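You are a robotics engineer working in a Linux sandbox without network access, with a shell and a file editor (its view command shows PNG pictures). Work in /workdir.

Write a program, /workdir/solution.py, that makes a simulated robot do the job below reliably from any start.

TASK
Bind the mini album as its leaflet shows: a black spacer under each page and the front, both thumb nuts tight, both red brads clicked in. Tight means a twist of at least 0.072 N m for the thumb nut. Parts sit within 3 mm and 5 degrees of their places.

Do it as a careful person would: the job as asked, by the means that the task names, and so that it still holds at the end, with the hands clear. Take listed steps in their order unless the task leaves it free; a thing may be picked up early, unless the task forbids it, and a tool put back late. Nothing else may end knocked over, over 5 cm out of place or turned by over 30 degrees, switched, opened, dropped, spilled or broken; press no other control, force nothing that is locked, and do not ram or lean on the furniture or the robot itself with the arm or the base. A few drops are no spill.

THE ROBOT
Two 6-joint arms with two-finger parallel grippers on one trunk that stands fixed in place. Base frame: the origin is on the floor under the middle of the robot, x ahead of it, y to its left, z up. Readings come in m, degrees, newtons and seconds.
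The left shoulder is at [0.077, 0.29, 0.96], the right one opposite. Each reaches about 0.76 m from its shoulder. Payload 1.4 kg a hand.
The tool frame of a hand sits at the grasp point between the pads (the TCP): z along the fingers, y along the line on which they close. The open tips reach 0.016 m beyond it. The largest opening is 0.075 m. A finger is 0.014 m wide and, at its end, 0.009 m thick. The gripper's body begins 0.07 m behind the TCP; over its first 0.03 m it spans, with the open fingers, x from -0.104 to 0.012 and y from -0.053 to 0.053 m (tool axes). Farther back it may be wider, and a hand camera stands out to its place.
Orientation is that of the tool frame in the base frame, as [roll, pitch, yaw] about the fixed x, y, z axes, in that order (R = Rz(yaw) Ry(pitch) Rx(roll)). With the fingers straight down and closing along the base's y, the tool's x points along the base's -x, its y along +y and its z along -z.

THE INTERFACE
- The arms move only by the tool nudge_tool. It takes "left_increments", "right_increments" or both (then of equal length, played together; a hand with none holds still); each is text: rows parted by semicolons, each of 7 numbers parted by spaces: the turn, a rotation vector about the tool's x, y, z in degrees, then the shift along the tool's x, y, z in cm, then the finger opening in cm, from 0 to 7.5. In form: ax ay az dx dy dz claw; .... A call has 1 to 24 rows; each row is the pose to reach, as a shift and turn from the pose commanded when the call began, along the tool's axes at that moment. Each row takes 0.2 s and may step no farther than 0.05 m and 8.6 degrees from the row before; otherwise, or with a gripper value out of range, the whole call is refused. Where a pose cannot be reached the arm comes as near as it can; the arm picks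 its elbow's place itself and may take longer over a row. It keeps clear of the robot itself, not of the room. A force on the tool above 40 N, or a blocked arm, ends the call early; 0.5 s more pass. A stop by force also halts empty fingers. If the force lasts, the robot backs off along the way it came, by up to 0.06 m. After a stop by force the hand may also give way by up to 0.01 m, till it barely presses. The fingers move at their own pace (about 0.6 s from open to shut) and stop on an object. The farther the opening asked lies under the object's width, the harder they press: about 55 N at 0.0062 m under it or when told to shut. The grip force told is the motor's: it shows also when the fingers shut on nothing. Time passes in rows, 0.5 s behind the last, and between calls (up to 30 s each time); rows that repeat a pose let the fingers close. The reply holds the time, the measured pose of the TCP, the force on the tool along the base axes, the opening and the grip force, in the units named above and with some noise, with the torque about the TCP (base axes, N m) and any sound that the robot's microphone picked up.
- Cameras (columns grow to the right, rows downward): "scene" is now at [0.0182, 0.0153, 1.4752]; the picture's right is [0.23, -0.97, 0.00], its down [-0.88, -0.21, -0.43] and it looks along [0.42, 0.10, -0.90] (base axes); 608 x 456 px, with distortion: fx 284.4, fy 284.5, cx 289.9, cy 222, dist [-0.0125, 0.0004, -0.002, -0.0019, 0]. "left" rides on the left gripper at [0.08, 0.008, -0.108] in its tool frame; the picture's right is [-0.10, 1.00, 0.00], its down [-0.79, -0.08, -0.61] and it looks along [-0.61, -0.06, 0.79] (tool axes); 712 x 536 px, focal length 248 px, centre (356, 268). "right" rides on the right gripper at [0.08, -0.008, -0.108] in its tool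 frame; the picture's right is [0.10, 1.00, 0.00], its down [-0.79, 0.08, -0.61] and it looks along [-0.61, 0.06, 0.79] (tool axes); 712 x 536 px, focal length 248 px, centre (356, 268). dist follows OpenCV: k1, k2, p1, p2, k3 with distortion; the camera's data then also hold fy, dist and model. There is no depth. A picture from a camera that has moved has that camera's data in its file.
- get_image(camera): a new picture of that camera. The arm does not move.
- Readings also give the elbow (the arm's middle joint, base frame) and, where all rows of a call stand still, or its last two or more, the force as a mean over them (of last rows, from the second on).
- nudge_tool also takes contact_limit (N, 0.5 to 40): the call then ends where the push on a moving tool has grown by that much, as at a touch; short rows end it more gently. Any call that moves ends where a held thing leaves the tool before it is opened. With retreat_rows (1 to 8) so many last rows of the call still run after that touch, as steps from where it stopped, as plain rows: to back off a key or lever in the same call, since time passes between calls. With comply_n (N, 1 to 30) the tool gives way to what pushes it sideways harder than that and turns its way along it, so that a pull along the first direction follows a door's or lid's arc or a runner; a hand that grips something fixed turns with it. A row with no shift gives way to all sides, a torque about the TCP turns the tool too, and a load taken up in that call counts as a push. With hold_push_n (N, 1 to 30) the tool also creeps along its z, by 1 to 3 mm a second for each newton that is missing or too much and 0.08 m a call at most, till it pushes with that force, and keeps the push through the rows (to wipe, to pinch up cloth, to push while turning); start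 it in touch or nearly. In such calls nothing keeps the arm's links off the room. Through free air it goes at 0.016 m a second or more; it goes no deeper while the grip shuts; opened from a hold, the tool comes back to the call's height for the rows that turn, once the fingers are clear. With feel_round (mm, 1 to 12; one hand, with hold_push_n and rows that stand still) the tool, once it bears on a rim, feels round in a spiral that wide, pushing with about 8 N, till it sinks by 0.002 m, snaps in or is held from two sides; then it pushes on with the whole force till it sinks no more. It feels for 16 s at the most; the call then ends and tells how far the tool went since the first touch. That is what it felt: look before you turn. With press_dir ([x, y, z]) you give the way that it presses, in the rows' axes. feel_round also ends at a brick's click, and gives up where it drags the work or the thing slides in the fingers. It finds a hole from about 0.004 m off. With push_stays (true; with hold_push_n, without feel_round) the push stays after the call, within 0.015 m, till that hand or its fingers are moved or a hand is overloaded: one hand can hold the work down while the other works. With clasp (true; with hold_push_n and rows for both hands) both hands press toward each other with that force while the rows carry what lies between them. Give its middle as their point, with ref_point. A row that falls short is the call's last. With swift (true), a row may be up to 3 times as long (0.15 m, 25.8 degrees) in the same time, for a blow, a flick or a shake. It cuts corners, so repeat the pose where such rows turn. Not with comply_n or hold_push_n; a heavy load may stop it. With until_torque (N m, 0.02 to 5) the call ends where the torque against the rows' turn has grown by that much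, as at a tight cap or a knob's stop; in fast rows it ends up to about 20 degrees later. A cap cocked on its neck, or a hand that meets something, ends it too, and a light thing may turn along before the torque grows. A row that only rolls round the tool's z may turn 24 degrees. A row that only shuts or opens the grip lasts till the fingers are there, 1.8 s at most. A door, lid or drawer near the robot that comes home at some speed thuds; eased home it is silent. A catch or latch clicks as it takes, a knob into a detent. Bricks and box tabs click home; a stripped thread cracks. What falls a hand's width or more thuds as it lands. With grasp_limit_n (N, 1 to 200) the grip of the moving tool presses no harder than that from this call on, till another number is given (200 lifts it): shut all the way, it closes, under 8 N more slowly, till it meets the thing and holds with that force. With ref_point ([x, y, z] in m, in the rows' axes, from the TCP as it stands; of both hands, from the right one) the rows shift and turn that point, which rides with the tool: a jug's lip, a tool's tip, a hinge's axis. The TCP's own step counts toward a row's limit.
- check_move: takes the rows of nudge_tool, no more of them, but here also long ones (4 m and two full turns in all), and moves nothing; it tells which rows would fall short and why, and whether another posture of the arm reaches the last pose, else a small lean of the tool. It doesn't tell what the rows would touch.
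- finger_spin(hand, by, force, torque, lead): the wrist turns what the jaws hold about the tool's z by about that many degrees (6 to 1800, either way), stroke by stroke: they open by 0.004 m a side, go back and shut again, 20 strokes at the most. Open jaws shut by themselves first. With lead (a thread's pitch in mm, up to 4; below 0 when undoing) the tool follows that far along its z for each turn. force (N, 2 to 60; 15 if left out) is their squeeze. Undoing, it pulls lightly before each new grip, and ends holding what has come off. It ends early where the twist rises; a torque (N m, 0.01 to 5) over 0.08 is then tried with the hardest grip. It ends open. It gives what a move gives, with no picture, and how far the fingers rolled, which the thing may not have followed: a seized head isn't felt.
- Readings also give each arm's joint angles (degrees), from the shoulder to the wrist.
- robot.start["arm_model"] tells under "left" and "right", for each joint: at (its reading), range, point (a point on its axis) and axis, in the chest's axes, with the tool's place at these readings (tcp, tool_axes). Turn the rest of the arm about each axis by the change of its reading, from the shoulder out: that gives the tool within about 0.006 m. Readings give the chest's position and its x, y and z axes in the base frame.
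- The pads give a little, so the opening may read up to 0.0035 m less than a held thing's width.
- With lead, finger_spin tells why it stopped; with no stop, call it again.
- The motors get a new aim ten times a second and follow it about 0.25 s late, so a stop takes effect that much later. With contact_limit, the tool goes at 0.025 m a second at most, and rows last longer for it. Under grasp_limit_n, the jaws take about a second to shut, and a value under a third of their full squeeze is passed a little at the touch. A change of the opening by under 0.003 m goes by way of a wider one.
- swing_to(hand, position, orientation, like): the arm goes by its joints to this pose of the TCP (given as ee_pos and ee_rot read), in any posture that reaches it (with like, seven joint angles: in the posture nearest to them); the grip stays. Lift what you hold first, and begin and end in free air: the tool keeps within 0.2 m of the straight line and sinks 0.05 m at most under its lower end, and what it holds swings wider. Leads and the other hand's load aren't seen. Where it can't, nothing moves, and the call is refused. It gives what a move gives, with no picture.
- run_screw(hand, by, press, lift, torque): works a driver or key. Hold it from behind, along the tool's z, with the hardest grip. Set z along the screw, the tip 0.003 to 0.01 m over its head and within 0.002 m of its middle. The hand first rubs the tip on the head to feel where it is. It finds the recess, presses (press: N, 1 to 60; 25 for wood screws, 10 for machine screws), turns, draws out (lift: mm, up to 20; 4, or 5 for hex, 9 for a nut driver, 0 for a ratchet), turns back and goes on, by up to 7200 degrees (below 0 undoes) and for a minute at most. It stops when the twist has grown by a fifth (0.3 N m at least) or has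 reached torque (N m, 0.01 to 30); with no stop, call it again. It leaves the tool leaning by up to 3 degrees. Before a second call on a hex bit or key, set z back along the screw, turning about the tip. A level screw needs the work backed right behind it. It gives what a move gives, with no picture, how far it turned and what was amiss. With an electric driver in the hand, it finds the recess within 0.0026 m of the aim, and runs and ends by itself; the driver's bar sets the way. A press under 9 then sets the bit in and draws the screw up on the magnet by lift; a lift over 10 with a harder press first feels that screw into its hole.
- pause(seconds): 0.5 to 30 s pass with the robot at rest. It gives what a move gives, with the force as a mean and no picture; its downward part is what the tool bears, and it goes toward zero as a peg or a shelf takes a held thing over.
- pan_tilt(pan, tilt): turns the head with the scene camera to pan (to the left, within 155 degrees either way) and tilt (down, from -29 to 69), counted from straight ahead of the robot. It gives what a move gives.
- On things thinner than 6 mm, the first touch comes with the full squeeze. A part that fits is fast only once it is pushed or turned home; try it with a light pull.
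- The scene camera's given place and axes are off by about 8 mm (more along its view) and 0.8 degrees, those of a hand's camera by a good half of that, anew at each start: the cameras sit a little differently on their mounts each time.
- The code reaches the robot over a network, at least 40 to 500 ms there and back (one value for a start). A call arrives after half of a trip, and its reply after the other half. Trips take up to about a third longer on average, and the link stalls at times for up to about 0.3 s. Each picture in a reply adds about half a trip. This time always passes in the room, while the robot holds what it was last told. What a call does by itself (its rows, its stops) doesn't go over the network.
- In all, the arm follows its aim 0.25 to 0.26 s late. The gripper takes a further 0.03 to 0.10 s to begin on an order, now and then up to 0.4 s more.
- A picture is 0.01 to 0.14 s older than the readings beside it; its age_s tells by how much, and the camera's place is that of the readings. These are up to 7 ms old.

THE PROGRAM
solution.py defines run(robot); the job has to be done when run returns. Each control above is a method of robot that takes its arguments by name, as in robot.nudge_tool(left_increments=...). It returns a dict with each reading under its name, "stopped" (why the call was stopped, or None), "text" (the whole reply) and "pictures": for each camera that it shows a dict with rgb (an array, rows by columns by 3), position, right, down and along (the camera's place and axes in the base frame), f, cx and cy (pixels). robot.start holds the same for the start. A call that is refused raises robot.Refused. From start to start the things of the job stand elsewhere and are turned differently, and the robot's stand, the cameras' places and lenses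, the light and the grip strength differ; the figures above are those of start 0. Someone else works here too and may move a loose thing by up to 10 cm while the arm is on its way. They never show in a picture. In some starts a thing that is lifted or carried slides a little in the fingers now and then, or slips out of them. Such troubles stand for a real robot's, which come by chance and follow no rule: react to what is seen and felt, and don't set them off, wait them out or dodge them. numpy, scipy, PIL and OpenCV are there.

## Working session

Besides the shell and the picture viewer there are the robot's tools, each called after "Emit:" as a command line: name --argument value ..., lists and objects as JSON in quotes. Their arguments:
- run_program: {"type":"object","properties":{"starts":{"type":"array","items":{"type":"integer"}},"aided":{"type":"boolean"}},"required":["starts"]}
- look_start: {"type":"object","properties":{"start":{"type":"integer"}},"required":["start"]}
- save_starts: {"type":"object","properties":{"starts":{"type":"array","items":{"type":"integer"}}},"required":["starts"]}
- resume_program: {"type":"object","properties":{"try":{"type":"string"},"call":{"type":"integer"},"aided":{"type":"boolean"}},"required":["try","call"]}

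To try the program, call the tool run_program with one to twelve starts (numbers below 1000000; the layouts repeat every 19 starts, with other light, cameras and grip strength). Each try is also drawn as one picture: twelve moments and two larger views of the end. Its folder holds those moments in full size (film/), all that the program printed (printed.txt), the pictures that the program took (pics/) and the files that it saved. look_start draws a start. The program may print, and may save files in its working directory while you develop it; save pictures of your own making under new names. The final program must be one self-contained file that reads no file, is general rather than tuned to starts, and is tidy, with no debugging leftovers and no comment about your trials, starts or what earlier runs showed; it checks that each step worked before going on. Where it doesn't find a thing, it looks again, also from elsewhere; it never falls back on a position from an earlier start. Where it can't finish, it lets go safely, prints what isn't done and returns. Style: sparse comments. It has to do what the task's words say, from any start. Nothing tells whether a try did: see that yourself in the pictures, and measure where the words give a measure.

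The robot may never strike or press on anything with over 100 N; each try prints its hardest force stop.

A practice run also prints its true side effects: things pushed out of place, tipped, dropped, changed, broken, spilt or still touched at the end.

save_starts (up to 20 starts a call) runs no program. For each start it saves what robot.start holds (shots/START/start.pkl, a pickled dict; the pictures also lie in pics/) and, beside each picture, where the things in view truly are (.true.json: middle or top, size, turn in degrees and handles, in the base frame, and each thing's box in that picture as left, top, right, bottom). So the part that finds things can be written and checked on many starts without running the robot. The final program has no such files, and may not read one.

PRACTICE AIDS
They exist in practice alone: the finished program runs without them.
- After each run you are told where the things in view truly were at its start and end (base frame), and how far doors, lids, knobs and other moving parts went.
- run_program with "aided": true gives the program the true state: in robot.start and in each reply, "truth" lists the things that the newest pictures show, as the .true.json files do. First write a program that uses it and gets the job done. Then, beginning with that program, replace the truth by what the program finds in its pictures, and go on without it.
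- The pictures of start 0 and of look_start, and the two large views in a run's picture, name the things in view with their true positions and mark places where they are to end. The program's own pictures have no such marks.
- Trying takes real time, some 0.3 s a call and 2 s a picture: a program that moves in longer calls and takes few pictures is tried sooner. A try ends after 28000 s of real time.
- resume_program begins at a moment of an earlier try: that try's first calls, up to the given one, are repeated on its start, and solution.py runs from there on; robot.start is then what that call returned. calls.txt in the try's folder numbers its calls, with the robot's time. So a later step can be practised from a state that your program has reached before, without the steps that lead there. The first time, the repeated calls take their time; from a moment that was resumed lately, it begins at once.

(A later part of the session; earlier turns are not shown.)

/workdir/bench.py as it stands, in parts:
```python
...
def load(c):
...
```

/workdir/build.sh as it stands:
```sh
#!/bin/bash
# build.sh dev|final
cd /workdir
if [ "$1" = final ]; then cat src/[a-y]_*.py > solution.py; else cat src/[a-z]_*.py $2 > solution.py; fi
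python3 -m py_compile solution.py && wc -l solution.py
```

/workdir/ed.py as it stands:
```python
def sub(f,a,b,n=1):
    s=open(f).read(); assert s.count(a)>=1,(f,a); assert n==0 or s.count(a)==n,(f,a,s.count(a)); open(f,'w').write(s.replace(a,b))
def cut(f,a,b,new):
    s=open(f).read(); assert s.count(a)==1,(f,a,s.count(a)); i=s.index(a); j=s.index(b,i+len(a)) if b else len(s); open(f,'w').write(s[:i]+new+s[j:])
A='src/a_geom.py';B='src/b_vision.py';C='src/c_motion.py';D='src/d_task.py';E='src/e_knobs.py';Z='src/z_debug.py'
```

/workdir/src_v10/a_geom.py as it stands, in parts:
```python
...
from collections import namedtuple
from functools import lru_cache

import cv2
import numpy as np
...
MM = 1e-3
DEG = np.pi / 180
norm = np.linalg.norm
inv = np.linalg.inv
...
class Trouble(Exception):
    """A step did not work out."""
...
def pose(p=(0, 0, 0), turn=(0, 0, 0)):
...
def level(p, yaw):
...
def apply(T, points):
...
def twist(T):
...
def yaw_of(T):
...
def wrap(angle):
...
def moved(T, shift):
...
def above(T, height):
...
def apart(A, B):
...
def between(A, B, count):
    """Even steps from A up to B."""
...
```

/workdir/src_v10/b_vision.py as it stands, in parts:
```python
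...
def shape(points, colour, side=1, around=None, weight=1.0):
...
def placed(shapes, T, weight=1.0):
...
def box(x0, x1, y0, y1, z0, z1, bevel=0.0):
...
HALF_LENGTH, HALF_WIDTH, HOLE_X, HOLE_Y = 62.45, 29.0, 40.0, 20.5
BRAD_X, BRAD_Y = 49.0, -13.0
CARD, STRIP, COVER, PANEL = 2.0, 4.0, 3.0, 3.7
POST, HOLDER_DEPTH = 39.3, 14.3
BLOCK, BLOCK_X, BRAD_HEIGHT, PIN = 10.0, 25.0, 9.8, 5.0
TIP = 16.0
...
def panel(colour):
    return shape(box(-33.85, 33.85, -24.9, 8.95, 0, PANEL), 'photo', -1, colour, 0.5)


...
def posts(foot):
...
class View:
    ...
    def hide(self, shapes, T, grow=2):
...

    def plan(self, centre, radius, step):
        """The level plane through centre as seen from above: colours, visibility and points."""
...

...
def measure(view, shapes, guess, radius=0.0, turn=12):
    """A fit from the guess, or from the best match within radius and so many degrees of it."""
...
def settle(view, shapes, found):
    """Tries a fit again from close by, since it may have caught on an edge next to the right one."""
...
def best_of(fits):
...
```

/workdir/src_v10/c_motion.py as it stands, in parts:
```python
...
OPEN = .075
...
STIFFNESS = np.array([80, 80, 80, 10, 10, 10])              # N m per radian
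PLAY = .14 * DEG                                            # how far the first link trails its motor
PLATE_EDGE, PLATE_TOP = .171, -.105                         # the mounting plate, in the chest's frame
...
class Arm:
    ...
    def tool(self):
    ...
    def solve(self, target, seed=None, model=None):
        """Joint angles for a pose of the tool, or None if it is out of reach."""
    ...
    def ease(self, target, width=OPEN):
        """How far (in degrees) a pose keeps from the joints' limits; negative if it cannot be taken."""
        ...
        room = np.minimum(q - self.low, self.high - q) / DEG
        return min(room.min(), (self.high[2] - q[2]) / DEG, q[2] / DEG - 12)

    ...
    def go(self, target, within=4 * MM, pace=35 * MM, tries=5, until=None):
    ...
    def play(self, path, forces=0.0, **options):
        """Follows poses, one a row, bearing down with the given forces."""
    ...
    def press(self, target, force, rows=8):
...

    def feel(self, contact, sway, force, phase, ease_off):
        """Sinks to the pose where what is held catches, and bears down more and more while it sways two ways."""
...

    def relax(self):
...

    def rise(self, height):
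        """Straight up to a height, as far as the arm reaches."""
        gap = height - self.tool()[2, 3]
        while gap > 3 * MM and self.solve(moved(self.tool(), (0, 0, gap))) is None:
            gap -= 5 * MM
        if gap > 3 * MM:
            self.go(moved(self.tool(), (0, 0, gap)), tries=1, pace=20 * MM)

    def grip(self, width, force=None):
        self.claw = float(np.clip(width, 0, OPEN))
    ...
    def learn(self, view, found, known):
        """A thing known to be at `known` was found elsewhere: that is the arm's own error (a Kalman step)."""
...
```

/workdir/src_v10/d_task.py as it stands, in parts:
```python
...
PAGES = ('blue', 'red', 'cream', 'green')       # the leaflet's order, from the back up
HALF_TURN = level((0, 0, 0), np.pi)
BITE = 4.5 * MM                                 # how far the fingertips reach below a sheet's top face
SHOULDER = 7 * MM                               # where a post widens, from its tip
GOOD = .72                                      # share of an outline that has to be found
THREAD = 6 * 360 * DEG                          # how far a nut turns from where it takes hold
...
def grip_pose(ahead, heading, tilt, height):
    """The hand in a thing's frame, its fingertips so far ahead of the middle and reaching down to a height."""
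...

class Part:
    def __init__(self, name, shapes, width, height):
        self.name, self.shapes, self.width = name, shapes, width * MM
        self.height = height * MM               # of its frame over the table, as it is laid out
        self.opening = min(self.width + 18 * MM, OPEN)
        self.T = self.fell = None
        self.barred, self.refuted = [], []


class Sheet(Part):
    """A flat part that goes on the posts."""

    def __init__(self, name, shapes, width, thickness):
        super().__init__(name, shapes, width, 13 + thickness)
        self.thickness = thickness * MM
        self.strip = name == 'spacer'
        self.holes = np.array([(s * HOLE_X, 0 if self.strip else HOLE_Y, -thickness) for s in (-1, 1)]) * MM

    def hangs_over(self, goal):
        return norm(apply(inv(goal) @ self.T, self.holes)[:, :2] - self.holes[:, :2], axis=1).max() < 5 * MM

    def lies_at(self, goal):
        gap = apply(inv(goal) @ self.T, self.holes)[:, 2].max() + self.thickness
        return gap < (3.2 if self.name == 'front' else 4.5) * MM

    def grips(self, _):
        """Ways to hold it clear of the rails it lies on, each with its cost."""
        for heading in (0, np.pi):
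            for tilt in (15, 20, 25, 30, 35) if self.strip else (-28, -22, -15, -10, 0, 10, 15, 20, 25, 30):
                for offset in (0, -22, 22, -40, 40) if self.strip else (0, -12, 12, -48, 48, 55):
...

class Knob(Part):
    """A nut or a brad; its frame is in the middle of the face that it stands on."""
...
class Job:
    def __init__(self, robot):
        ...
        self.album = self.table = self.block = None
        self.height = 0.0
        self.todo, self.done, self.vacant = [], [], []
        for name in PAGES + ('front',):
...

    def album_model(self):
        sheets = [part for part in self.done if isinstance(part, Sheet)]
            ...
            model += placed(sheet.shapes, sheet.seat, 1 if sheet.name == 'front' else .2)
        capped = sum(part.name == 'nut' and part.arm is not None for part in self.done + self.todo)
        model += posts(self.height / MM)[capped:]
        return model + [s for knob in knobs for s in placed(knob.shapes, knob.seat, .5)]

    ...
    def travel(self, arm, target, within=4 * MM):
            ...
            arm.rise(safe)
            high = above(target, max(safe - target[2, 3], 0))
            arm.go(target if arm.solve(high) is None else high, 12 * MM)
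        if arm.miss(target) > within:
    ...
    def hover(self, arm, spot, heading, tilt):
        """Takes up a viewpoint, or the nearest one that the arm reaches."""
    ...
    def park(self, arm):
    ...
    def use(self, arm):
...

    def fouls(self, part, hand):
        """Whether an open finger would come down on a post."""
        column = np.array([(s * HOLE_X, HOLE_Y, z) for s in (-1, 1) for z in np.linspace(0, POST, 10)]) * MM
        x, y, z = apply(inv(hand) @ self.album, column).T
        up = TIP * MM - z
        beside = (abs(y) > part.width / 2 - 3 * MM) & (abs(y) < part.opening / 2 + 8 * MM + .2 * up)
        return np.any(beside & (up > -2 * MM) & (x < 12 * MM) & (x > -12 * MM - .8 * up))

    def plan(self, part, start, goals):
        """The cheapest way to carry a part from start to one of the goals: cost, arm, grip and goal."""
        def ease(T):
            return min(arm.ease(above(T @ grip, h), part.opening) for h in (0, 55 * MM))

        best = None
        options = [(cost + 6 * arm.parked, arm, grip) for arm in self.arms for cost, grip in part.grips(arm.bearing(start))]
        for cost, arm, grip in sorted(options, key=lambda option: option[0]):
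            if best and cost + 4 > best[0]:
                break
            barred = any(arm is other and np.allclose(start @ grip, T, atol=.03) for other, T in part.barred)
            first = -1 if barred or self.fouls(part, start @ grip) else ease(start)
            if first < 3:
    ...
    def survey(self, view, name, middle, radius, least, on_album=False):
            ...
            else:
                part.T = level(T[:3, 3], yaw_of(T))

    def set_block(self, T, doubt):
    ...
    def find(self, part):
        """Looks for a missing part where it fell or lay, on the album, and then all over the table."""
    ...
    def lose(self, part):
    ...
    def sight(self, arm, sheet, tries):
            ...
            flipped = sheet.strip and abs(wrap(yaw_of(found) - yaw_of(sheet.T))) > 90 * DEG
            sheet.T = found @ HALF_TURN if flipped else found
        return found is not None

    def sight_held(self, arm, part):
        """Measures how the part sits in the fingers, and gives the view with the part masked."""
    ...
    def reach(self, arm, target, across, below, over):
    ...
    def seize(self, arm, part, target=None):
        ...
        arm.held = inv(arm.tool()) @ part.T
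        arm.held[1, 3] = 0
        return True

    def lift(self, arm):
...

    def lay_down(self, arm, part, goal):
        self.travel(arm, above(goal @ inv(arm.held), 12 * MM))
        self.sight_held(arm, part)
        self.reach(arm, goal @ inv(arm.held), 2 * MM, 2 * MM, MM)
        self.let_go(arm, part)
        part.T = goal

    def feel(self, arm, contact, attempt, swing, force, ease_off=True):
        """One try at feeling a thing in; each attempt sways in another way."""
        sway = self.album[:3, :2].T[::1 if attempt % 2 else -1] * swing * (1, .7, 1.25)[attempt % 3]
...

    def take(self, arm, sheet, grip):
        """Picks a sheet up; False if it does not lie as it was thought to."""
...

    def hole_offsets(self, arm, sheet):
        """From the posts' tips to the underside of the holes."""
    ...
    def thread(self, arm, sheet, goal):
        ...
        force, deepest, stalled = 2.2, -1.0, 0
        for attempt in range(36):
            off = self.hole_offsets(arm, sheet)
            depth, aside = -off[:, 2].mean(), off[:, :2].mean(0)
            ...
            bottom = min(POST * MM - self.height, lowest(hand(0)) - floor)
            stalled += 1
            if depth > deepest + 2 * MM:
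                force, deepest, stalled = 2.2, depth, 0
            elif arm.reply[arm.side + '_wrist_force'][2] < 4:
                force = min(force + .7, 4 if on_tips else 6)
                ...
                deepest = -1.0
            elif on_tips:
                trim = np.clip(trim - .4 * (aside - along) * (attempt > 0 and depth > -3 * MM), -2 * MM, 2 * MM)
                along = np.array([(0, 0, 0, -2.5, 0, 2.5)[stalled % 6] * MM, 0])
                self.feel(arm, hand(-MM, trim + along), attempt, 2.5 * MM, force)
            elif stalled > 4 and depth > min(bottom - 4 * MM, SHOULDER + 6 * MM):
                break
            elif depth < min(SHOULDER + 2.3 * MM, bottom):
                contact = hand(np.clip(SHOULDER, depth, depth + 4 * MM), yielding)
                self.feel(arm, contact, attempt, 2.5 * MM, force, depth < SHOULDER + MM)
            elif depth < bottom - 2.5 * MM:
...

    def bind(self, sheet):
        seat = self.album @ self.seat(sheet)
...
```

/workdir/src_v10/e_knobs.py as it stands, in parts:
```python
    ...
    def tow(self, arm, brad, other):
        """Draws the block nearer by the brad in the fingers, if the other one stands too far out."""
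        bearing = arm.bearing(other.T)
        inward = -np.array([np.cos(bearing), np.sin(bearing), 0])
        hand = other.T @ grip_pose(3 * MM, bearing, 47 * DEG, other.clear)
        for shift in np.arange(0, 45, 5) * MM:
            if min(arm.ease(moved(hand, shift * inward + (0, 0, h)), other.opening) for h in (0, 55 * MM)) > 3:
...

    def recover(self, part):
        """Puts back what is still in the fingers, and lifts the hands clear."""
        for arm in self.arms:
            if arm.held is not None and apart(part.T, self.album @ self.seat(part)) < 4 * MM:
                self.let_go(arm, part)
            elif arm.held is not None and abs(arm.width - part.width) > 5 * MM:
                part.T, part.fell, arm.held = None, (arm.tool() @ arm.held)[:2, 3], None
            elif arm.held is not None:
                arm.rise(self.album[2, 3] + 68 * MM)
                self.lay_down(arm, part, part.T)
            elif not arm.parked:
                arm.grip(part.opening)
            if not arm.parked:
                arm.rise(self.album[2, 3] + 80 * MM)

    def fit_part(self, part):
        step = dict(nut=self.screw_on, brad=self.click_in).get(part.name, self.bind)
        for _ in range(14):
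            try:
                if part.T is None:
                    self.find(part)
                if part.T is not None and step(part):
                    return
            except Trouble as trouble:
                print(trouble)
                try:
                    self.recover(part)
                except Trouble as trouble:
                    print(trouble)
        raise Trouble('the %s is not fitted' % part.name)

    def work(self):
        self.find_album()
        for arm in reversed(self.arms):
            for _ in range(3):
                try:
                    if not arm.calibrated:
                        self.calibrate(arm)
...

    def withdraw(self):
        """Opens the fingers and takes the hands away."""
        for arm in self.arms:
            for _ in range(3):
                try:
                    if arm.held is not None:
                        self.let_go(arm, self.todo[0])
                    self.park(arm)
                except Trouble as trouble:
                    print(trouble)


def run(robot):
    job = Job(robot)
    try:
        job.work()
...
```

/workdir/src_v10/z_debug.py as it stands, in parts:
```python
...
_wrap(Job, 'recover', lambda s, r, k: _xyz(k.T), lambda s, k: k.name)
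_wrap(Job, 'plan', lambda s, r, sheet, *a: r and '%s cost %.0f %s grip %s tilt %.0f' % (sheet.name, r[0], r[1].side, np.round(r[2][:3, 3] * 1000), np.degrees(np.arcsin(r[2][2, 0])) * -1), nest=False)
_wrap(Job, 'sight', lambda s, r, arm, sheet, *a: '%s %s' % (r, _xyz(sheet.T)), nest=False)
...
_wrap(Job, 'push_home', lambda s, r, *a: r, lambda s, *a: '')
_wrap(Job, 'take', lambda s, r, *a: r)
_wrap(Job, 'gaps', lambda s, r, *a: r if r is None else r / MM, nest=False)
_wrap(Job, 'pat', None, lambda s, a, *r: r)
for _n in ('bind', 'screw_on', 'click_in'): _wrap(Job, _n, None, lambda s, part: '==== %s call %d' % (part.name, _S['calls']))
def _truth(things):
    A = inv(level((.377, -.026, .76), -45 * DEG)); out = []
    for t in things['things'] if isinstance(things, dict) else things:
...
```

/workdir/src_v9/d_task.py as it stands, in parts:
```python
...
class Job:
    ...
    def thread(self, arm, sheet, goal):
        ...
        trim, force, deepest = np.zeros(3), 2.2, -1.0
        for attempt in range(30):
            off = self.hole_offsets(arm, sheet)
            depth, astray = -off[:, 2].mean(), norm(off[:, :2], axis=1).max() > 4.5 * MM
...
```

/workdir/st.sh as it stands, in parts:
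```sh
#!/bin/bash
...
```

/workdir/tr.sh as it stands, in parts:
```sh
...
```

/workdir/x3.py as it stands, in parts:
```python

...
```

View /workdir/v/a.png

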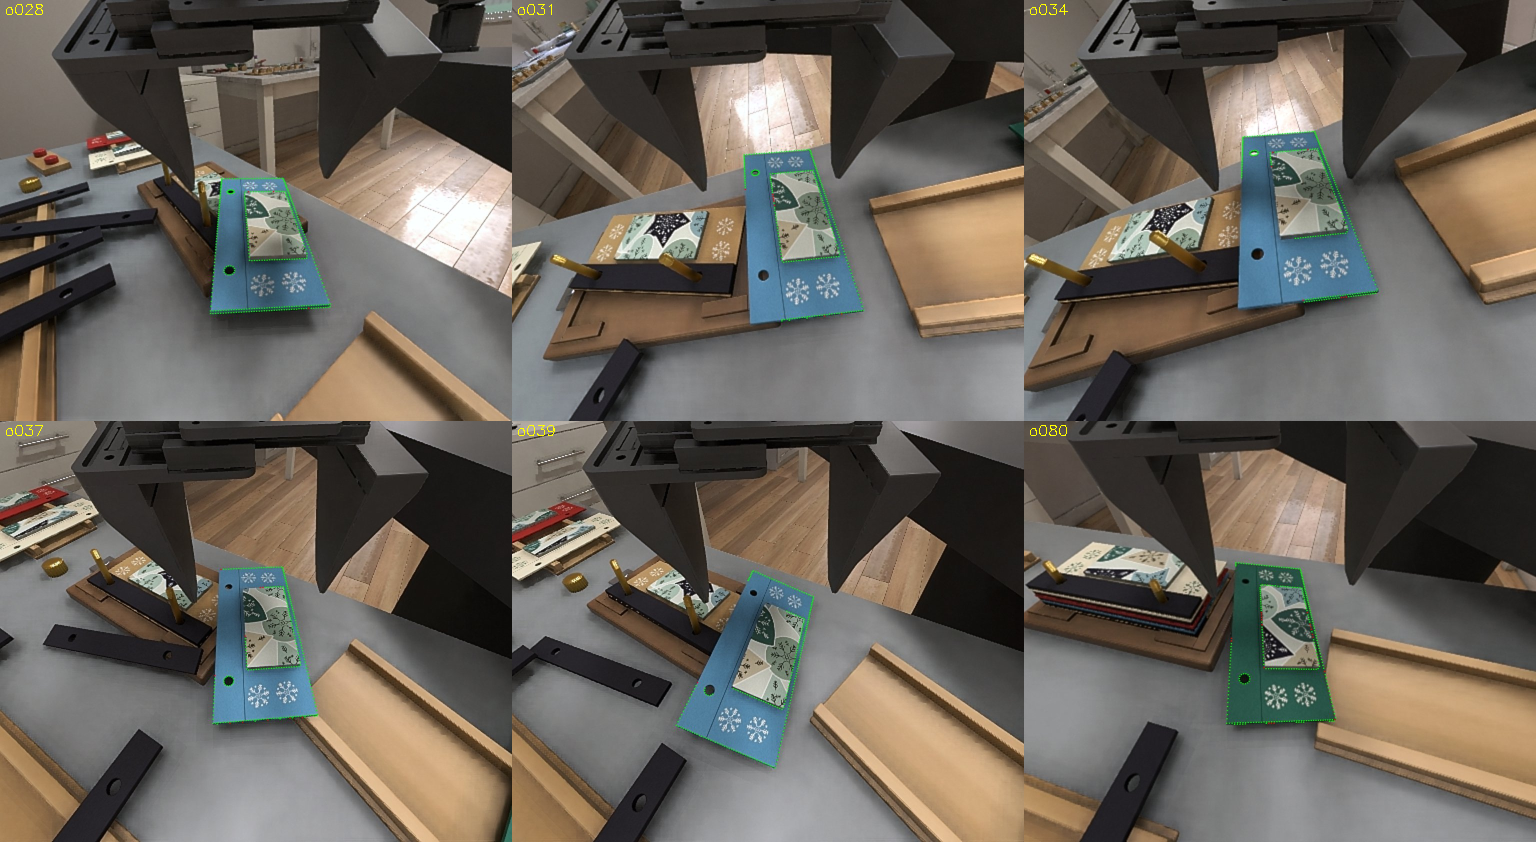

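```bash
cd /workdir && python3 - <<'E'
import json
t=json.load(open('shots/0/pics/000_scene.true.json'));t=t['things'] if isinstance(t,dict) else t
seen=set()
for x in t:
    if x['name'] not in seen and 'gift' not in x['name']: seen.add(x['name']); print(x)
E
./st.sh 023_start88 70 175 | cut -c1-170; ./st.sh 023_start85 560 680 | cut -c1-170
```

```text
{'name': 'spacer strip', 'centre': [0.412, 0.16, 0.76], 'size': [0.125, 0.016, 0.004], 'yaw': 38.0, 'tilt': 0, 'foot_top_z': [0.758, 0.762], 'box': [262, 183, 284, 219]}
{'name': 'album page', 'centre': [0.259, 0.115, 0.761], 'size': [0.125, 0.058, 0.006], 'yaw': -143.0, 'tilt': 0, 'foot_top_z': [0.758, 0.764], 'box': [255, 229, 293, 279]}
{'name': 'album front', 'centre': [0.328, 0.275, 0.759], 'size': [0.125, 0.058, 0.003], 'yaw': -45.0, 'tilt': 0, 'foot_top_z': [0.758, 0.761], 'box': [199, 199, 249, 237]}
{'name': 'thumb nut', 'centre': [0.578, -0.046, 0.752], 'size': [0.018, 0.018, 0.014], 'yaw': -148.0, 'tilt': 0, 'foot_top_z': [0.745, 0.758], 'box': [348, 166, 355, 173]}
{'name': 'berry brad', 'centre': [0.624, -0.009, 0.757], 'size': [0.015, 0.015, 0.016], 'yaw': -148.0, 'tilt': 0, 'foot_top_z': [0.749, 0.766], 'box': [340, 151, 345, 157]}
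{'name': 'page rest', 'centre': [0.233, 0.152, 0.751], 'size': [0.16, 0.072, 0.013], 'yaw': -53.0, 'tilt': 0, 'foot_top_z': [0.745, 0.758], 'box': [224, 238, 292, 277]}
{'name': 'album back', 'centre': [0.377, -0.026, 0.778], 'size': [0.125, 0.058, 0.042], 'yaw': -45.0, 'tilt': 0, 'foot_top_z': [0.757, 0.799], 'box': [310, 205, 359, 245]}
 76 bind ==== spacer call 25
 76 plan -> spacer cost 15 right grip [-7. 0. 13.] tilt 25
102 o016 0.88  [-0.58 -13.6 14.11 -0.58 -13.33 13.77] | 
104 o017 0.88  [-0.18 1.38 3.48 -0.18 0.81 3.38] | 
111 o018 0.88 [2.52.5] [0.79 -1.43 -0.64 0.79 -0.69 -0.51] | [-0.75 -0.76 -1.54] [0.14 0.21 0.58] F [0.0, -0.5, 0.4]
117 o019 0.9 [1.71.7] [-0.63 -0.81 -2.54 -0.63 -0.18 -2.58] | [1.16 -1.22 -3.34] [-0.19 -0.14 0.43] F [-0.9, 0.4, -0.3]
124 o020 0.77 [3.13.1] [-0.49 -0.58 -8. -0.49 -0.16 -7.75] | [-0.16 -0.15 -1.52] [0.23 -0. 0.3] F [-2.1, -0.8, 2.0]
131 o021 0.71 [2.52.5] [0.54 0.28 -7.29 0.54 0.61 -7.01] | [-0.34 0.94 0.81] [0.16 -0.17 0.37] F [-0.4, 0.4, 0.4]
138 o022 0.73 [1.71.7] [0.49 -0.26 -7.82 0.49 0.24 -7.8] | [1.14 0.06 -0.79] [0.2 -0.09 0.33] F [-4.2, -0.6, 3.5]
144 o023 0.74 [3.13.1] [0.95 -0.27 -7.53 0.95 -0.07 -7.16] | [0.78 -0.28 0.38] [0.15 -0.13 0.11] F [4.0, 2.4, 2.1]
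151 o024 0.8 [2.52.5] [0.82 0.74 -7.41 0.82 0.75 -7.24] | [0.63 0.63 -0.14] [0.2 -0.19 0.04] F [3.7, 1.4, 3.9]
158 o025 0.75 [1.71.7] [0.51 -0.95 -8.06 0.51 -0.55 -8.07] | [1.24 -1.11 -0.93] [-0.3 -0.07 0.2] F [-8.1, -4.0, 4.4]
165 o026 0.78 [3.13.1] [0.53 -0.72 -16.44 0.53 -0.28 -16.6] | [0.26 -1.08 -8.43] [-0.02 0. 0.3] F [-2.4, -0.8, 0.4]
168 o027 0.75  [1.09 -0.34 -32.45 1.09 0.05 -32.66] | [0.79 0.37 1.76] [0.19 0.15 0.4] F [-1.1, -0.7, 1.0]
 174 seated -> True [-1.78 -0.92 1.69 -0.02 0.54 -0.22]
 174 bind ==== blue call 65
 174 plan -> blue cost 20 left grip [-5. 0. 13.] tilt 20
574 o097 0.95  [-1.69 -22.16 11.98 -1.69 -21.7 11.49] | 
576 o098 0.95  [0.37 0.52 5.54 0.37 0.62 4.95] | 
583 o099 0.91 [2.52.5] [-1.45 -0.74 -5.99 -1.46 -0.61 -6.66] | [-1.01 0.55 -6.61] [0.11 0.48 0.17] F [2.5, -1.9, -0.2]
 588 seated -> True [-1.19 -0.4 -0.28 0.47 0.35 -0.28]
 588 screw_on ==== nut call 311
 588 plan -> nut cost 25 left grip [-7. 3. 19.] tilt 40
611 o105 0.83  [27.84 -26.74 16.32] rz 828.2 | 
615 o106 0.75  [24.21 -27.64 2.1] rz 814.0 | 
 621 screw_on ==== nut call 336
 621 plan -> nut cost 19 left grip [-0. -0. 19.] tilt 0
639 o110 0.86  [2.97 0.44 16.42] rz 826.8 | [-2.27 -0.51 -1.35] [0.08 0.53 -0.24] F [-2.7, 4.3, 1.9]
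643 o111 1.0  [4.02 -0.53 8.5] rz 819.0 | [-1.25 -0.43 0.27] [0.05 0.15 -0.11] F [1.4, -0.9, 3.7]
649 o112 0.9 [2.2.] [-1.05 -0.98 8.55] rz 819.2 | [-1.14 -0.47 0.24] [-0.24 0.22 -0.39] F [0.8, -1.3, 1.6]
655 o113 0.95 [1.41.4] [0.28 0.83 5.32] rz 816.6 | [-0.67 0.19 -2.62] [0.22 0.06 -0.13] F [-0.1, -0.9, -1.2]
```

```bash
cd /workdir && cat > p9.py <<'EOF'
from ed import *
# ---- arm
sub(C,"PLAY = .14 * DEG ","BENT = 26 * DEG                                             # with a straighter elbow the arm strays\nPLAY = .14 * DEG ")
sub(C,"return min(room.min(), (self.high[2] - q[2]) / DEG, q[2] / DEG - 12)",'''return min(room.min(), 2 * (q[2] - BENT) / DEG)

    def inward(self, T):
        return -np.array([np.cos(self.bearing(T)), np.sin(self.bearing(T)), 0])

    def drawn_in(self, target):
        """A far pose, drawn toward the shoulder by as much as it takes to keep the elbow bent."""
        far = norm((target[:3, 3] - self.points[0])[:2]) > .35
        for shift in np.arange(0, 60 * far, 4) * MM:
            T = moved(target, shift * self.inward(target))
            q = self.solve(T)
            if q is not None and q[2] > BENT:
                return T
        return target''')
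cut(C,"    def rise(self, height):","    def grip(",'''    def rise(self, height):
        """Up to a height, as far as the arm reaches."""
        for gap in np.arange(height - self.tool()[2, 3], 3 * MM, -5 * MM):
            target = self.drawn_in(above(self.tool(), gap))
            if self.solve(target) is not None:
                self.go(target, tries=1, pace=20 * MM)
                break

''')
# ---- parts
cut(D,"class Part:","    def hangs_over(",'''class Part:
    def __init__(self, name, shapes, width, height):
        self.name, self.shapes, self.breadth = name, shapes, width
        self.height = height * MM               # of its frame over the table, as it is laid out
        self.T = self.home = self.fell = None
        self.sighted = False
        self.barred, self.blocked, self.refuted = [], [], []
        self.hold(width)

    def hold(self, width, room=18, middle=(0, 0, 0)):
        """Sets where the fingers take it, and by how much wider they open."""
        self.width, self.opening, self.middle = width * MM, min((width + room) * MM, OPEN), np.array(middle) * MM


class Sheet(Part):
    """A flat part that goes on the posts."""

    def __init__(self, name, shapes, width, thickness):
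        super().__init__(name, shapes, width, 13 + thickness)
        self.thickness = thickness * MM
        self.strip = name == 'spacer'
        self.top = (0, PANEL_Y, PANEL) if name in PAGES else (0, 0, 0)
        self.holes = np.array([(s * HOLE_X, 0 if self.strip else HOLE_Y, -thickness) for s in (-1, 1)]) * MM

''')
cut(D,'''        for heading in (0, np.pi):
            for tilt in (15, 20''',"class Knob(",'''        tilts = (15, 20, 25, 30, 35) if self.strip else (-28, -22, -15, -10, 0, 10, 15, 20, 25, 30)
        offsets = (0, -22, 22, -40, 40) if self.strip else (0, -12, 12) + ((-24, 24) if self.middle.any() else (-48, 48, 55))
        for heading, tilt, offset in product((0, np.pi), tilts, offsets):
            cost = abs(tilt - 10) * .4 + abs(offset) * (1.5 if self.strip else .4) + 8 * (offset > 20) + 35 * (tilt < -15)
            yield cost, moved(grip_pose(offset * MM, heading, tilt * DEG, -BITE), self.middle)


''')
sub(A,"from functools import lru_cache\n","from functools import lru_cache\nfrom itertools import product\n")
sub(B,"CARD, STRIP, COVER, PANEL = 2.0, 4.0, 3.0, 3.7\n","CARD, STRIP, COVER = 2.0, 4.0, 3.0\nPANEL, PANEL_WIDTH, PANEL_Y = 3.7, 33.85, -7.975\n")
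sub(B,"shape(box(-33.85, 33.85, -24.9, 8.95, 0, PANEL), 'photo'","shape(box(-33.85, 33.85, PANEL_Y - PANEL_WIDTH / 2, PANEL_Y + PANEL_WIDTH / 2, 0, PANEL), 'photo'")
sub(D,"        self.height = 0.0\n","        self.height, self.shaken = 0.0, False\n")
sub(D,'''        capped = sum(part.name == 'nut' and part.arm is not None for part in self.done + self.todo)
        model += posts(self.height / MM)[capped:]
''','''        model += posts(self.height / MM)[self.capped():]
''')
sub(D,"    def album_model(self):",'''    def capped(self):
        return sum(part.name == 'nut' and part.arm is not None for part in self.done + self.todo)

    def album_model(self):''')
sub(D,"            high = above(target, max(safe - target[2, 3], 0))\n","            high = arm.drawn_in(above(target, max(safe - target[2, 3], 0)))\n")
cut(D,"    def fouls(self, part, hand):","    def plan(",'''    def fouls(self, part, hand):
        """Whether an open finger would come down on a post."""
        column = np.array([(s * HOLE_X, HOLE_Y, z) for s in (-1, 1) for z in np.linspace(0, POST, 10)]) * MM
        x, y, z = apply(inv(hand) @ self.album, column).T
        up = TIP * MM - z
        beside = (abs(y) > part.width / 2 - 3 * MM) & (abs(y) < part.opening / 2 + 8 * MM + .2 * up)
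        return np.any(beside & (up > -2 * MM) & (x < 12 * MM) & (x > -12 * MM - .8 * up))

    def hemmed(self, part, hand):
        """Whether the album leaves the fingers no room beside a fallen sheet, or they have found none there."""
        if part.fell is None or not part.sighted:
            return False
        sides = np.outer((-1, 1), (part.width / 2 / MM + 1, part.opening / 2 / MM + 3.5)).ravel()
        tips = apply(inv(self.album) @ above(hand, BITE), np.array([(x, y, TIP) for x in (-6, 0, 6) for y in sides]) * MM)
        tips[:, :2] = abs(tips[:, :2])
        corners = np.array([(78, 44.5, -2.5), (HALF_LENGTH + 1, HALF_WIDTH + 1, self.height / MM + .5)]) * MM
        tried = any(width == part.width and apart(hand, T) < 14 * MM for width, T in part.blocked)
        return tried or np.any((tips[:, None] < corners).all(-1))

''')
sub(D,"first = -1 if barred or self.fouls(part, start @ grip) else ease(start)","first = -1 if barred or self.fouls(part, start @ grip) or self.hemmed(part, start @ grip) else ease(start)")
sub(D,"                part.T = level(T[:3, 3], yaw_of(T))\n","                part.T, part.sighted = level(T[:3, 3], yaw_of(T)), False\n")
sub(D,"            sheet.T = found @ HALF_TURN if flipped else found\n","            sheet.T, sheet.sighted = found @ HALF_TURN if flipped else found, True\n")
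sub(D,"        arm.held[1, 3] = 0\n","        arm.held[1, 3] -= apply(arm.held, part.middle)[1]\n")
cut(D,"    def lay_down(","    def feel(",'''    def lay_down(self, arm, part, goal):
        self.travel(arm, arm.drawn_in(above(goal @ inv(arm.held), 12 * MM)))
        self.sight_held(arm, part)
        hand = arm.drawn_in(goal @ inv(arm.held))
        self.reach(arm, hand, 2 * MM, 2 * MM, MM)
        part.T = hand @ arm.held
        self.let_go(arm, part)

''')
cut(D,"    def take(self, arm, sheet, grip):","    def hole_offsets(",'''    def approach(self, arm, sheet, grip):
        """Brings the open fingers close over a sheet; False if it does not lie as it was thought to."""
        self.use(arm)
        arm.claw = sheet.opening
        self.travel(arm, arm.drawn_in(above(sheet.T @ grip, (45 if sheet.sighted or sheet.fell is None else 72) * MM)))
        before = sheet.T
        if not self.sight(arm, sheet, ((22, 12, 0), (22, 12, -14), (22, 12, 18), (130, 90, 0), (130, 90, -14))):
            self.lose(sheet)
            return False
        hand = sheet.T @ grip
        if apart(before, sheet.T) > 30 * MM or abs(wrap(yaw_of(before) - yaw_of(sheet.T))) > 15 * DEG:
            return False
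        if arm.ease(hand, sheet.opening) < 1 or sheet.fell is not None and (
                self.hanging(sheet) or self.fouls(sheet, hand) or self.hemmed(sheet, hand)):
            return False
        arm.go(above(hand, 14 * MM), 2 * MM, tries=2)
        before = sheet.T
        return self.sight(arm, sheet, ((0, 0, 0), (12, 8, 0))) and apart(before, sheet.T) < 8 * MM

    def touch_down(self, arm, sheet, hand):
        """Lowers the fingertips beside a sheet until they meet what it lies on."""
        self.reach(arm, above(hand, BITE), 2 * MM, 2 * MM, 2 * MM)
        sheet.blocked.append((sheet.width, hand))
        if (arm.tool() - hand)[2, 3] > BITE + 5 * MM:
            raise Trouble('something is in the way of the fingers')
        arm.press(above(hand, BITE - max(sheet.thickness, sheet.middle[2])), 1.5)

    def take(self, arm, sheet, grip):
        try:
            if not self.approach(arm, sheet, grip):
                return False
            if sheet.T[2, 3] < self.table + 8 * MM or sheet.fell is not None:
                self.touch_down(arm, sheet, sheet.T @ grip)
                return self.seize(arm, sheet)
            self.reach(arm, sheet.T @ grip, 2.5 * MM, 1.5 * MM, MM)
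            return self.seize(arm, sheet, sheet.T @ grip)
        except Trouble:
            sheet.barred.append((arm, sheet.T @ grip))
            if arm.reply['stopped']:
                self.lose(sheet)
            raise

    def drag(self, sheet):
        """Draws a sheet a little way along, with the fingertips on top of it."""
        at_album = np.all(abs(apply(inv(self.album), sheet.T[:3, 3])[:2]) < (.115, .075))
        shift = ((sheet.home if at_album else self.album) - sheet.T)[:3, 3] * (1, 1, 0)
        shift *= 24 * MM / norm(shift)
        sheet.hold(0, 4, sheet.top)
        way = self.plan(sheet, sheet.T, [moved(sheet.T, shift)])
        if way is None:
            self.lose(sheet)
            raise Trouble('the %s lies out of reach' % sheet.name)
        _, arm, grip, _ = way
        if self.approach(arm, sheet, grip):
            top = above(sheet.T @ grip, BITE)
            self.reach(arm, above(top, 3 * MM), 2 * MM, 2 * MM, 2 * MM)
            arm.play(between(arm.tool(), top, 6) + between(top, moved(top, shift), 16), np.minimum(np.arange(22) * .6, 3.5))
            arm.relax()
            self.lift(arm)
            sheet.T, sheet.sighted, sheet.blocked = moved(sheet.T, shift / 2), False, []

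    def bring_home(self, sheet):
        """Lays a fallen sheet back on the rails. A page is best taken by its raised picture, which needs no room."""
        holds = [(PANEL_WIDTH, 9, sheet.top)] * (sheet.name in PAGES) + [(sheet.breadth, 9)]
        spare = [T for T in self.vacant if not sheet.strip]
        for hold, places in product(holds if len(sheet.blocked) < 3 else (), ([sheet.home], spare)):
            sheet.hold(*hold)
            way = self.plan(sheet, sheet.T, [T @ flip for T in places for flip in (np.eye(4), HALF_TURN)])
            if way:
                _, arm, grip, goal = way
                if self.take(arm, sheet, grip):
                    sheet.T, sheet.fell, sheet.blocked = goal, None, []
                    self.lift(arm)
                    self.lay_down(arm, sheet, goal)
                return
        self.drag(sheet)

''')
sub(D,"        for attempt in range(36):\n","        for attempt in range(30):\n")
sub(D,'''            stalled += 1
            if depth > deepest''','''            stalled += 1
            if depth > 2.5 * MM and abs(off[:, :2]).max() < 4.5 * MM:
                sheet.T = arm.tool() @ arm.held
            if depth > deepest''')
sub(D,'''            elif on_tips:
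                trim''','''            elif on_tips and stalled > 11:
                raise Trouble('the %s does not find the posts' % sheet.name)
            elif on_tips:
                trim''')
sub(D,"elif stalled > 4 and depth > min(bottom - 4 * MM, SHOULDER + 6 * MM):","elif stalled > (4 if depth > min(bottom - 4 * MM, SHOULDER + 6 * MM) else len(PROBES) - 1):")
sub(D,"                contact = hand(np.clip(SHOULDER, depth, depth + 4 * MM), yielding)\n",
"""                sink = np.clip(SHOULDER, depth, depth + 4 * MM) if stalled < 2 else depth - MM
                contact = hand(sink, yielding + PROBES[stalled])
""")
sub(D,"GOOD = .72 ","PROBES = np.array([(0, 0), (0, 0), (0, 0), (-2.5, 0), (2.5, 0), (0, -1.5), (0, 1.5), (-1.5, 0), (1.5, 0)]) * MM\nGOOD = .72 ")
cut(D,"    def bind(self, sheet):",None,'''    def seats(self, sheet):
        seat = self.album @ self.seat(sheet)
        return [seat, seat @ HALF_TURN] if sheet.strip else [seat]

    def hanging(self, sheet):
        return [goal for goal in self.seats(sheet) if sheet.hangs_over(goal)]

    def route(self, sheet):
        """The way to the posts, or else to a place on the rails from which there is a good one; and which of the two."""
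        way = self.plan(sheet, sheet.T, self.hanging(sheet) or self.seats(sheet))
        if way is None or way[0] > 50 and not self.hanging(sheet):
            stops = [T @ flip for T in self.vacant if .05 < apart(T, sheet.T) < .15 for flip in (np.eye(4), HALF_TURN)]
            onward = [self.plan(sheet, T, self.seats(sheet)) for T in stops]
            detour = self.plan(sheet, sheet.T, [T for T, then in zip(stops, onward) if then and then[0] < 50])
            if detour:
                return detour, False
        if way is None:
            self.lose(sheet)
            raise Trouble('the %s lies out of reach' % sheet.name)
        return way, True

    def bind(self, sheet):
        hanging = self.hanging(sheet)
        if hanging and sheet.lies_at(hanging[0]):
            return True
        if sheet.fell is not None and not hanging and apart(sheet.T, sheet.home) > 15 * MM:
            self.bring_home(sheet)
            return False
        sheet.fell = None
        sheet.hold(sheet.breadth)
        (_, arm, grip, goal), direct = self.route(sheet)
        if not self.take(arm, sheet, grip):
            return False
        if not hanging:
            sheet.home = sheet.T
            self.vacant += [sheet.T] * (direct and not sheet.strip)
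            self.lift(arm)
        if not direct:
            self.lay_down(arm, sheet, goal)
            return False
        self.thread(arm, sheet, goal)
        return self.seated(arm, sheet, goal)

    # ------------------------------------------------------------ the back in its holder

    def find_back(self, arm, turn):
        """The pose of the back with all that lies on it, measured apart from the holder; None if that fails."""
        holder, *stack = self.album_model()
        top = pose((0, 0, self.height))
        stack = placed(stack, inv(top))
        bearing = arm.bearing(self.album) + turn
        arm.claw = OPEN
        view = self.hover(arm, apply(level(self.album[:3, 3], bearing), (25 * MM, 0, 95 * MM + self.height)), bearing, 0)
        found = best_of(measure(view, stack, self.album @ top, radius * MM, 24) for radius in (0, 12, 35))
        found = settle(view, stack, found)
        relative = inv(view.camera) @ found.T @ inv(top)
        view.hide(stack, found.T)
        base = settle(view, [holder], measure(view, [holder], self.album))
        if min(found.score, base.score) < GOOD:
            return None
        arm.learn(view, base, self.album)
        return view.camera @ relative

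    def shift_back(self, arm, back, goal, attempt):
        """Lifts the back a little by one of its posts, and feels it in at the goal."""
        point = np.array([HOLE_X * (-1) ** attempt, HOLE_Y, max(self.height / MM + 4, POST - 18)]) * MM
        heading = arm.bearing(self.album) - yaw_of(self.album)
        here, there = (level(apply(T, point), yaw_of(T)) @ grip_pose(0, heading, 0, 0) for T in (back, goal))
        arm.claw = 20 * MM
        self.travel(arm, above(here, 24 * MM))
        self.reach(arm, here, 1.5 * MM, 1.5 * MM, 1.5 * MM)
        arm.grip(0, 25)
        if arm.width > 1.5 * MM:
            there = there @ pose((inv(here) @ arm.tool())[:3, 3] * (1, 0, 1))
            arm.go(above(arm.tool(), 5 * MM), tries=1, pace=5 * MM)
            arm.go(above(there, 4 * MM), 1.5 * MM, pace=5 * MM, tries=3)
            self.feel(arm, there, attempt, 1.5 * MM, 1.5)
            arm.relax()
        arm.grip(20 * MM)
        arm.go(above(arm.tool(), 25 * MM), tries=1, pace=12 * MM)

    def true_up(self):
        """Sees to it that the back lies between the holder's corners."""
        arm = self.arms[0]
        self.use(arm)
        feet = np.array([(s * HOLE_X, HOLE_Y, 0) for s in (-1, 1)]) * MM
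        for attempt, turn in enumerate((0, 0, -50, 0, 50, 0)):
            back = self.find_back(arm, turn * DEG)
            if back is None:
                continue
            if norm((apply(back, feet) - apply(self.album, feet))[:, :2], axis=1).max() < 2.8 * MM:
                break
            self.shift_back(arm, back, self.album, attempt)
        self.shaken = False
''')
# ---- knobs and the whole
sub(E,'''        bearing = arm.bearing(other.T)
        inward = -np.array([np.cos(bearing), np.sin(bearing), 0])
        hand = other.T @ grip_pose(3 * MM, bearing, 47 * DEG, other.clear)
''','''        inward = arm.inward(other.T)
        hand = other.T @ grip_pose(3 * MM, arm.bearing(other.T), 50 * DEG, other.clear)
''')
cut(E,"    def recover(self, part):","    def work(self):",'''    def recover(self, part):
        """Puts back what is still in the fingers, and lifts the hands clear."""
        for arm in self.arms:
            if arm.held is not None and abs(arm.width - part.width) > 5 * MM:
                part.T, part.fell, arm.held = None, (arm.tool() @ arm.held)[:2, 3], None
            elif arm.held is not None and apart(part.T, self.album @ self.seat(part)) < 5 * MM:
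                self.let_go(arm, part)
            elif arm.held is not None:
                arm.rise(self.album[2, 3] + 68 * MM)
                self.lay_down(arm, part, part.T)
            elif not arm.parked:
                arm.grip(max(part.opening, 20 * MM))
            if not arm.parked:
                arm.rise(self.album[2, 3] + 80 * MM)

    def fit_part(self, part):
        step = dict(nut=self.screw_on, brad=self.click_in).get(part.name, self.bind)
        troubled = False
        for _ in range(24):
            try:
                if troubled:
                    self.recover(part)
                    troubled = False
                if part.T is None:
                    self.find(part)
                if part.T is None:
                    continue
                if self.shaken and part.fell is None and apart(part.T, self.album) > .1 and not self.capped():
                    self.true_up()
                if step(part):
                    return
            except Trouble as trouble:
                print(trouble)
                troubled = self.shaken = True
        raise Trouble('the %s is not fitted' % part.name)

''')
cut(E,"    def withdraw(self):","def run(robot):",'''    def withdraw(self):
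        """Puts down what is still held, and takes the hands away."""
        for arm, attempt in product(self.arms, range(4)):
            try:
                if self.todo and self.album is not None and not arm.parked and attempt < 2:
                    self.recover(self.todo[0])
                if arm.held is not None:
                    arm.press(arm.tool(), 2)
                    self.let_go(arm, self.todo[0])
                self.park(arm)
            except Trouble as trouble:
                print(trouble)


''')
sub(Z,"_wrap(Job, 'take', lambda s, r, *a: r)","""_wrap(Job, 'take', lambda s, r, *a: r)
_wrap(Job, 'drag', None, lambda s, k: '==== DRAG')
_wrap(Job, 'bring_home', None, lambda s, k: '==== HOME')
_wrap(Job, 'true_up', lambda s, r: '==== trued', lambda s: '==== TRUEUP')
_wrap(Job, 'find_back', lambda s, r, *a: '==== back %s' % (None if r is None else twist(inv(s.album) @ r) / _U))
_wrap(Job, 'shift_back', None, lambda s, *a: '==== SHIFT')""")
sub(Z,"'%s cost %.0f %s grip %s tilt %.0f' % (sheet.name, r[0]","'%s w%.0f cost %.0f %s grip %s tilt %.0f' % (sheet.name, sheet.width / MM, r[0]")
EOF
python3 p9.py && python3 lint.py; ./build.sh dev x3.py; cat lib.py | head -20; time python3 an70.py | awk '{printf "%s | ", $0} NR%3==0{print ""}'
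```

```text
unused globals ['_time']
unknown attrs {'score', 'seen'}
unused methods {'__getattr__'} unused attrs set()
2038 solution.py
import glob,pickle,json
from scipy.optimize import least_squares
src=''.join(open(f).read() for f in sorted(glob.glob('/workdir/src/[a-y]_*.py')))
exec(compile(src,'sol','exec'))
np.set_printoptions(suppress=True,linewidth=200,precision=2)
from mont import mont
def cam_of(pic):
    T=np.eye(4);T[:3,:3]=Rotation.from_matrix(np.array([pic['right'],pic['down'],pic['along']]).T).as_matrix();T[:3,3]=pic['position'];return T
def draw(view,items,sc=3,pad=15):
    im=cv2.resize(np.clip(view.rgb[...,::-1]*125,0,255).astype('u1'),None,fx=sc,fy=sc,interpolation=cv2.INTER_CUBIC);U=[]
    hid=cv2.resize(view.hidden,None,fx=sc,fy=sc,interpolation=cv2.INTER_NEAREST)
    cv2.drawContours(im,cv2.findContours(hid,cv2.RETR_LIST,cv2.CHAIN_APPROX_NONE)[0],-1,(255,0,255),1)
    for shapes,T in items:
        C=inv(view.camera)@T
        for s,p,n in outline(view,shapes,C):
            if len(p)<3: continue
            u=view.pixels(apply(C,p));o,w=trace(view,s,u,n,2);U.append(u)
            for a,b,c in zip(u,o,w): cv2.circle(im,tuple(np.round(((a+.5)*sc-.5)*4).astype(int)),3,(0,255,0) if c>.3 and abs(b)<1 else (0,0,255),-1,cv2.LINE_AA,2)
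    if not U: return im[::sc,::sc]
    U=np.vstack(U);a=np.maximum(U.min(0)-pad,0).astype(int)*sc;b=(U.max(0)+pad).astype(int)*sc
0 2 r14 r6 r35 -->l41/-10 l7 | 0 2 r12 r7 l20 -->l19/-10 l6 | 0 2 r13 r7 l20 -->l21/-15 l6 | 
1 2 r10 r6 r14 -->l14/-10 l6 | 1 2 r11 r6 r14 -->l18/-10 l7 | 1 2 r12 r7 l14 -->l14/-10 l6 | 
2 2 r11 r7 r8 -->l20/-15 l7 | 2 2 r11 r6 l7 -->l16/-15 l6 | 2 2 r10 r6 l7 -->l19/-10 l6 | 
3 2 r9 r7 l11 -->l41/-10 l6 | 3 2 r8 r6 r26 -->l41/-10 l6 | 3 2 r8 r6 l11 -->l21/-15 l6 | 
4 2 r9 r7 l7 -->l42/-10 l6 | 4 2 r9 r6 l9 -->l42/-10 l6 | 4 2 r10 r7 l7 -->l42/-10 l6 | 
5 2 r11 r8 l6 -->l42/-10 l7 | 5 2 r11 r7 r8 -->l43/-15 l6 | 5 2 r11 r8 l5 -->l42/-10 l6 | 
6 2 r9 r6 l15 -->l41/-10 l6 | 6 2 r8 r6 r14 -->l39/0 l7 | 6 2 r8 r6 r15 -->l41/-10 l6 | 
7 2 r10 r6 r13 -->l14/-10 l6 | 7 2 r9 r6 r34 -->l14/-10 l6 | 7 2 r9 r6 l29 -->l14/-10 l6 | 
8 2 r11 r8 l12 -->l19/-10 l6 | 8 2 r8 r6 l12 -->l41/-10 l7 | 8 2 r9 r7 l12 -->l41/-10 l6 | 
9 2 r9 r6 l15 -->l19/-10 l6 | 9 2 r9 r6 l21 -->l38/0 l7 | 9 2 r10 r7 l13 -->l21/-15 l6 | 
10 2 r11 r6 l9 -->l41/-10 l6 | 10 2 r11 r6 l9 -->l41/-10 l6 | 10 2 r10 r6 l11 -->l42/-10 l6 | 
11 2 r11 r8 r38 -->l14/-10 l6 | 11 2 r11 r8 l36 -->l14/-10 l7 | 11 2 r10 r8 r38 -->l14/-10 l6 | 
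12 2 r13 r7 l13 -->l16/-15 l6 | 12 2 r13 r8 l10 -->l20/-15 l6 | 12 2 r13 r7 l13 -->l21/-15 l6 | 
13 2 r7 r6 r8 -->l14/-10 l6 | 13 2 r7 r6 r7 -->l19/-10 l7 | 13 2 r8 r6 l8 -->l21/-15 l6 | 
14 2 r8 r6 l12 -->l42/-15 l6 | 14 2 r9 r7 r12 -->l21/-15 l6 | 14 2 r9 r7 r13 -->l19/-10 l6 | 
15 2 r11 r9 r13 -->l41/-10 l7 | 15 2 r11 r8 l8 -->l41/-10 l6 | 15 2 r11 r9 l12 -->l42/-10 l6 | 
16 2 r12 r7 l9 -->l43/-15 l6 | 16 2 r13 r8 l9 -->l41/-10 l6 | 16 2 r13 r8 l9 -->l21/-15 l6 | 
17 2 r11 r6 l11 -->l41/-10 l7 | 17 2 r10 r7 l11 -->l41/-10 l6 | 17 2 r11 r8 l11 -->l41/-10 l6 | 
18 2 r14 r8 r8 -->l42/-10 l6 | 18 2 r13 r9 l7 -->l42/-10 l6 | 18 2 r12 r8 l7 -->l42/-10 l6 | 
real	2m35.334s
user	4m38.289s
sys	0m1.219s
```

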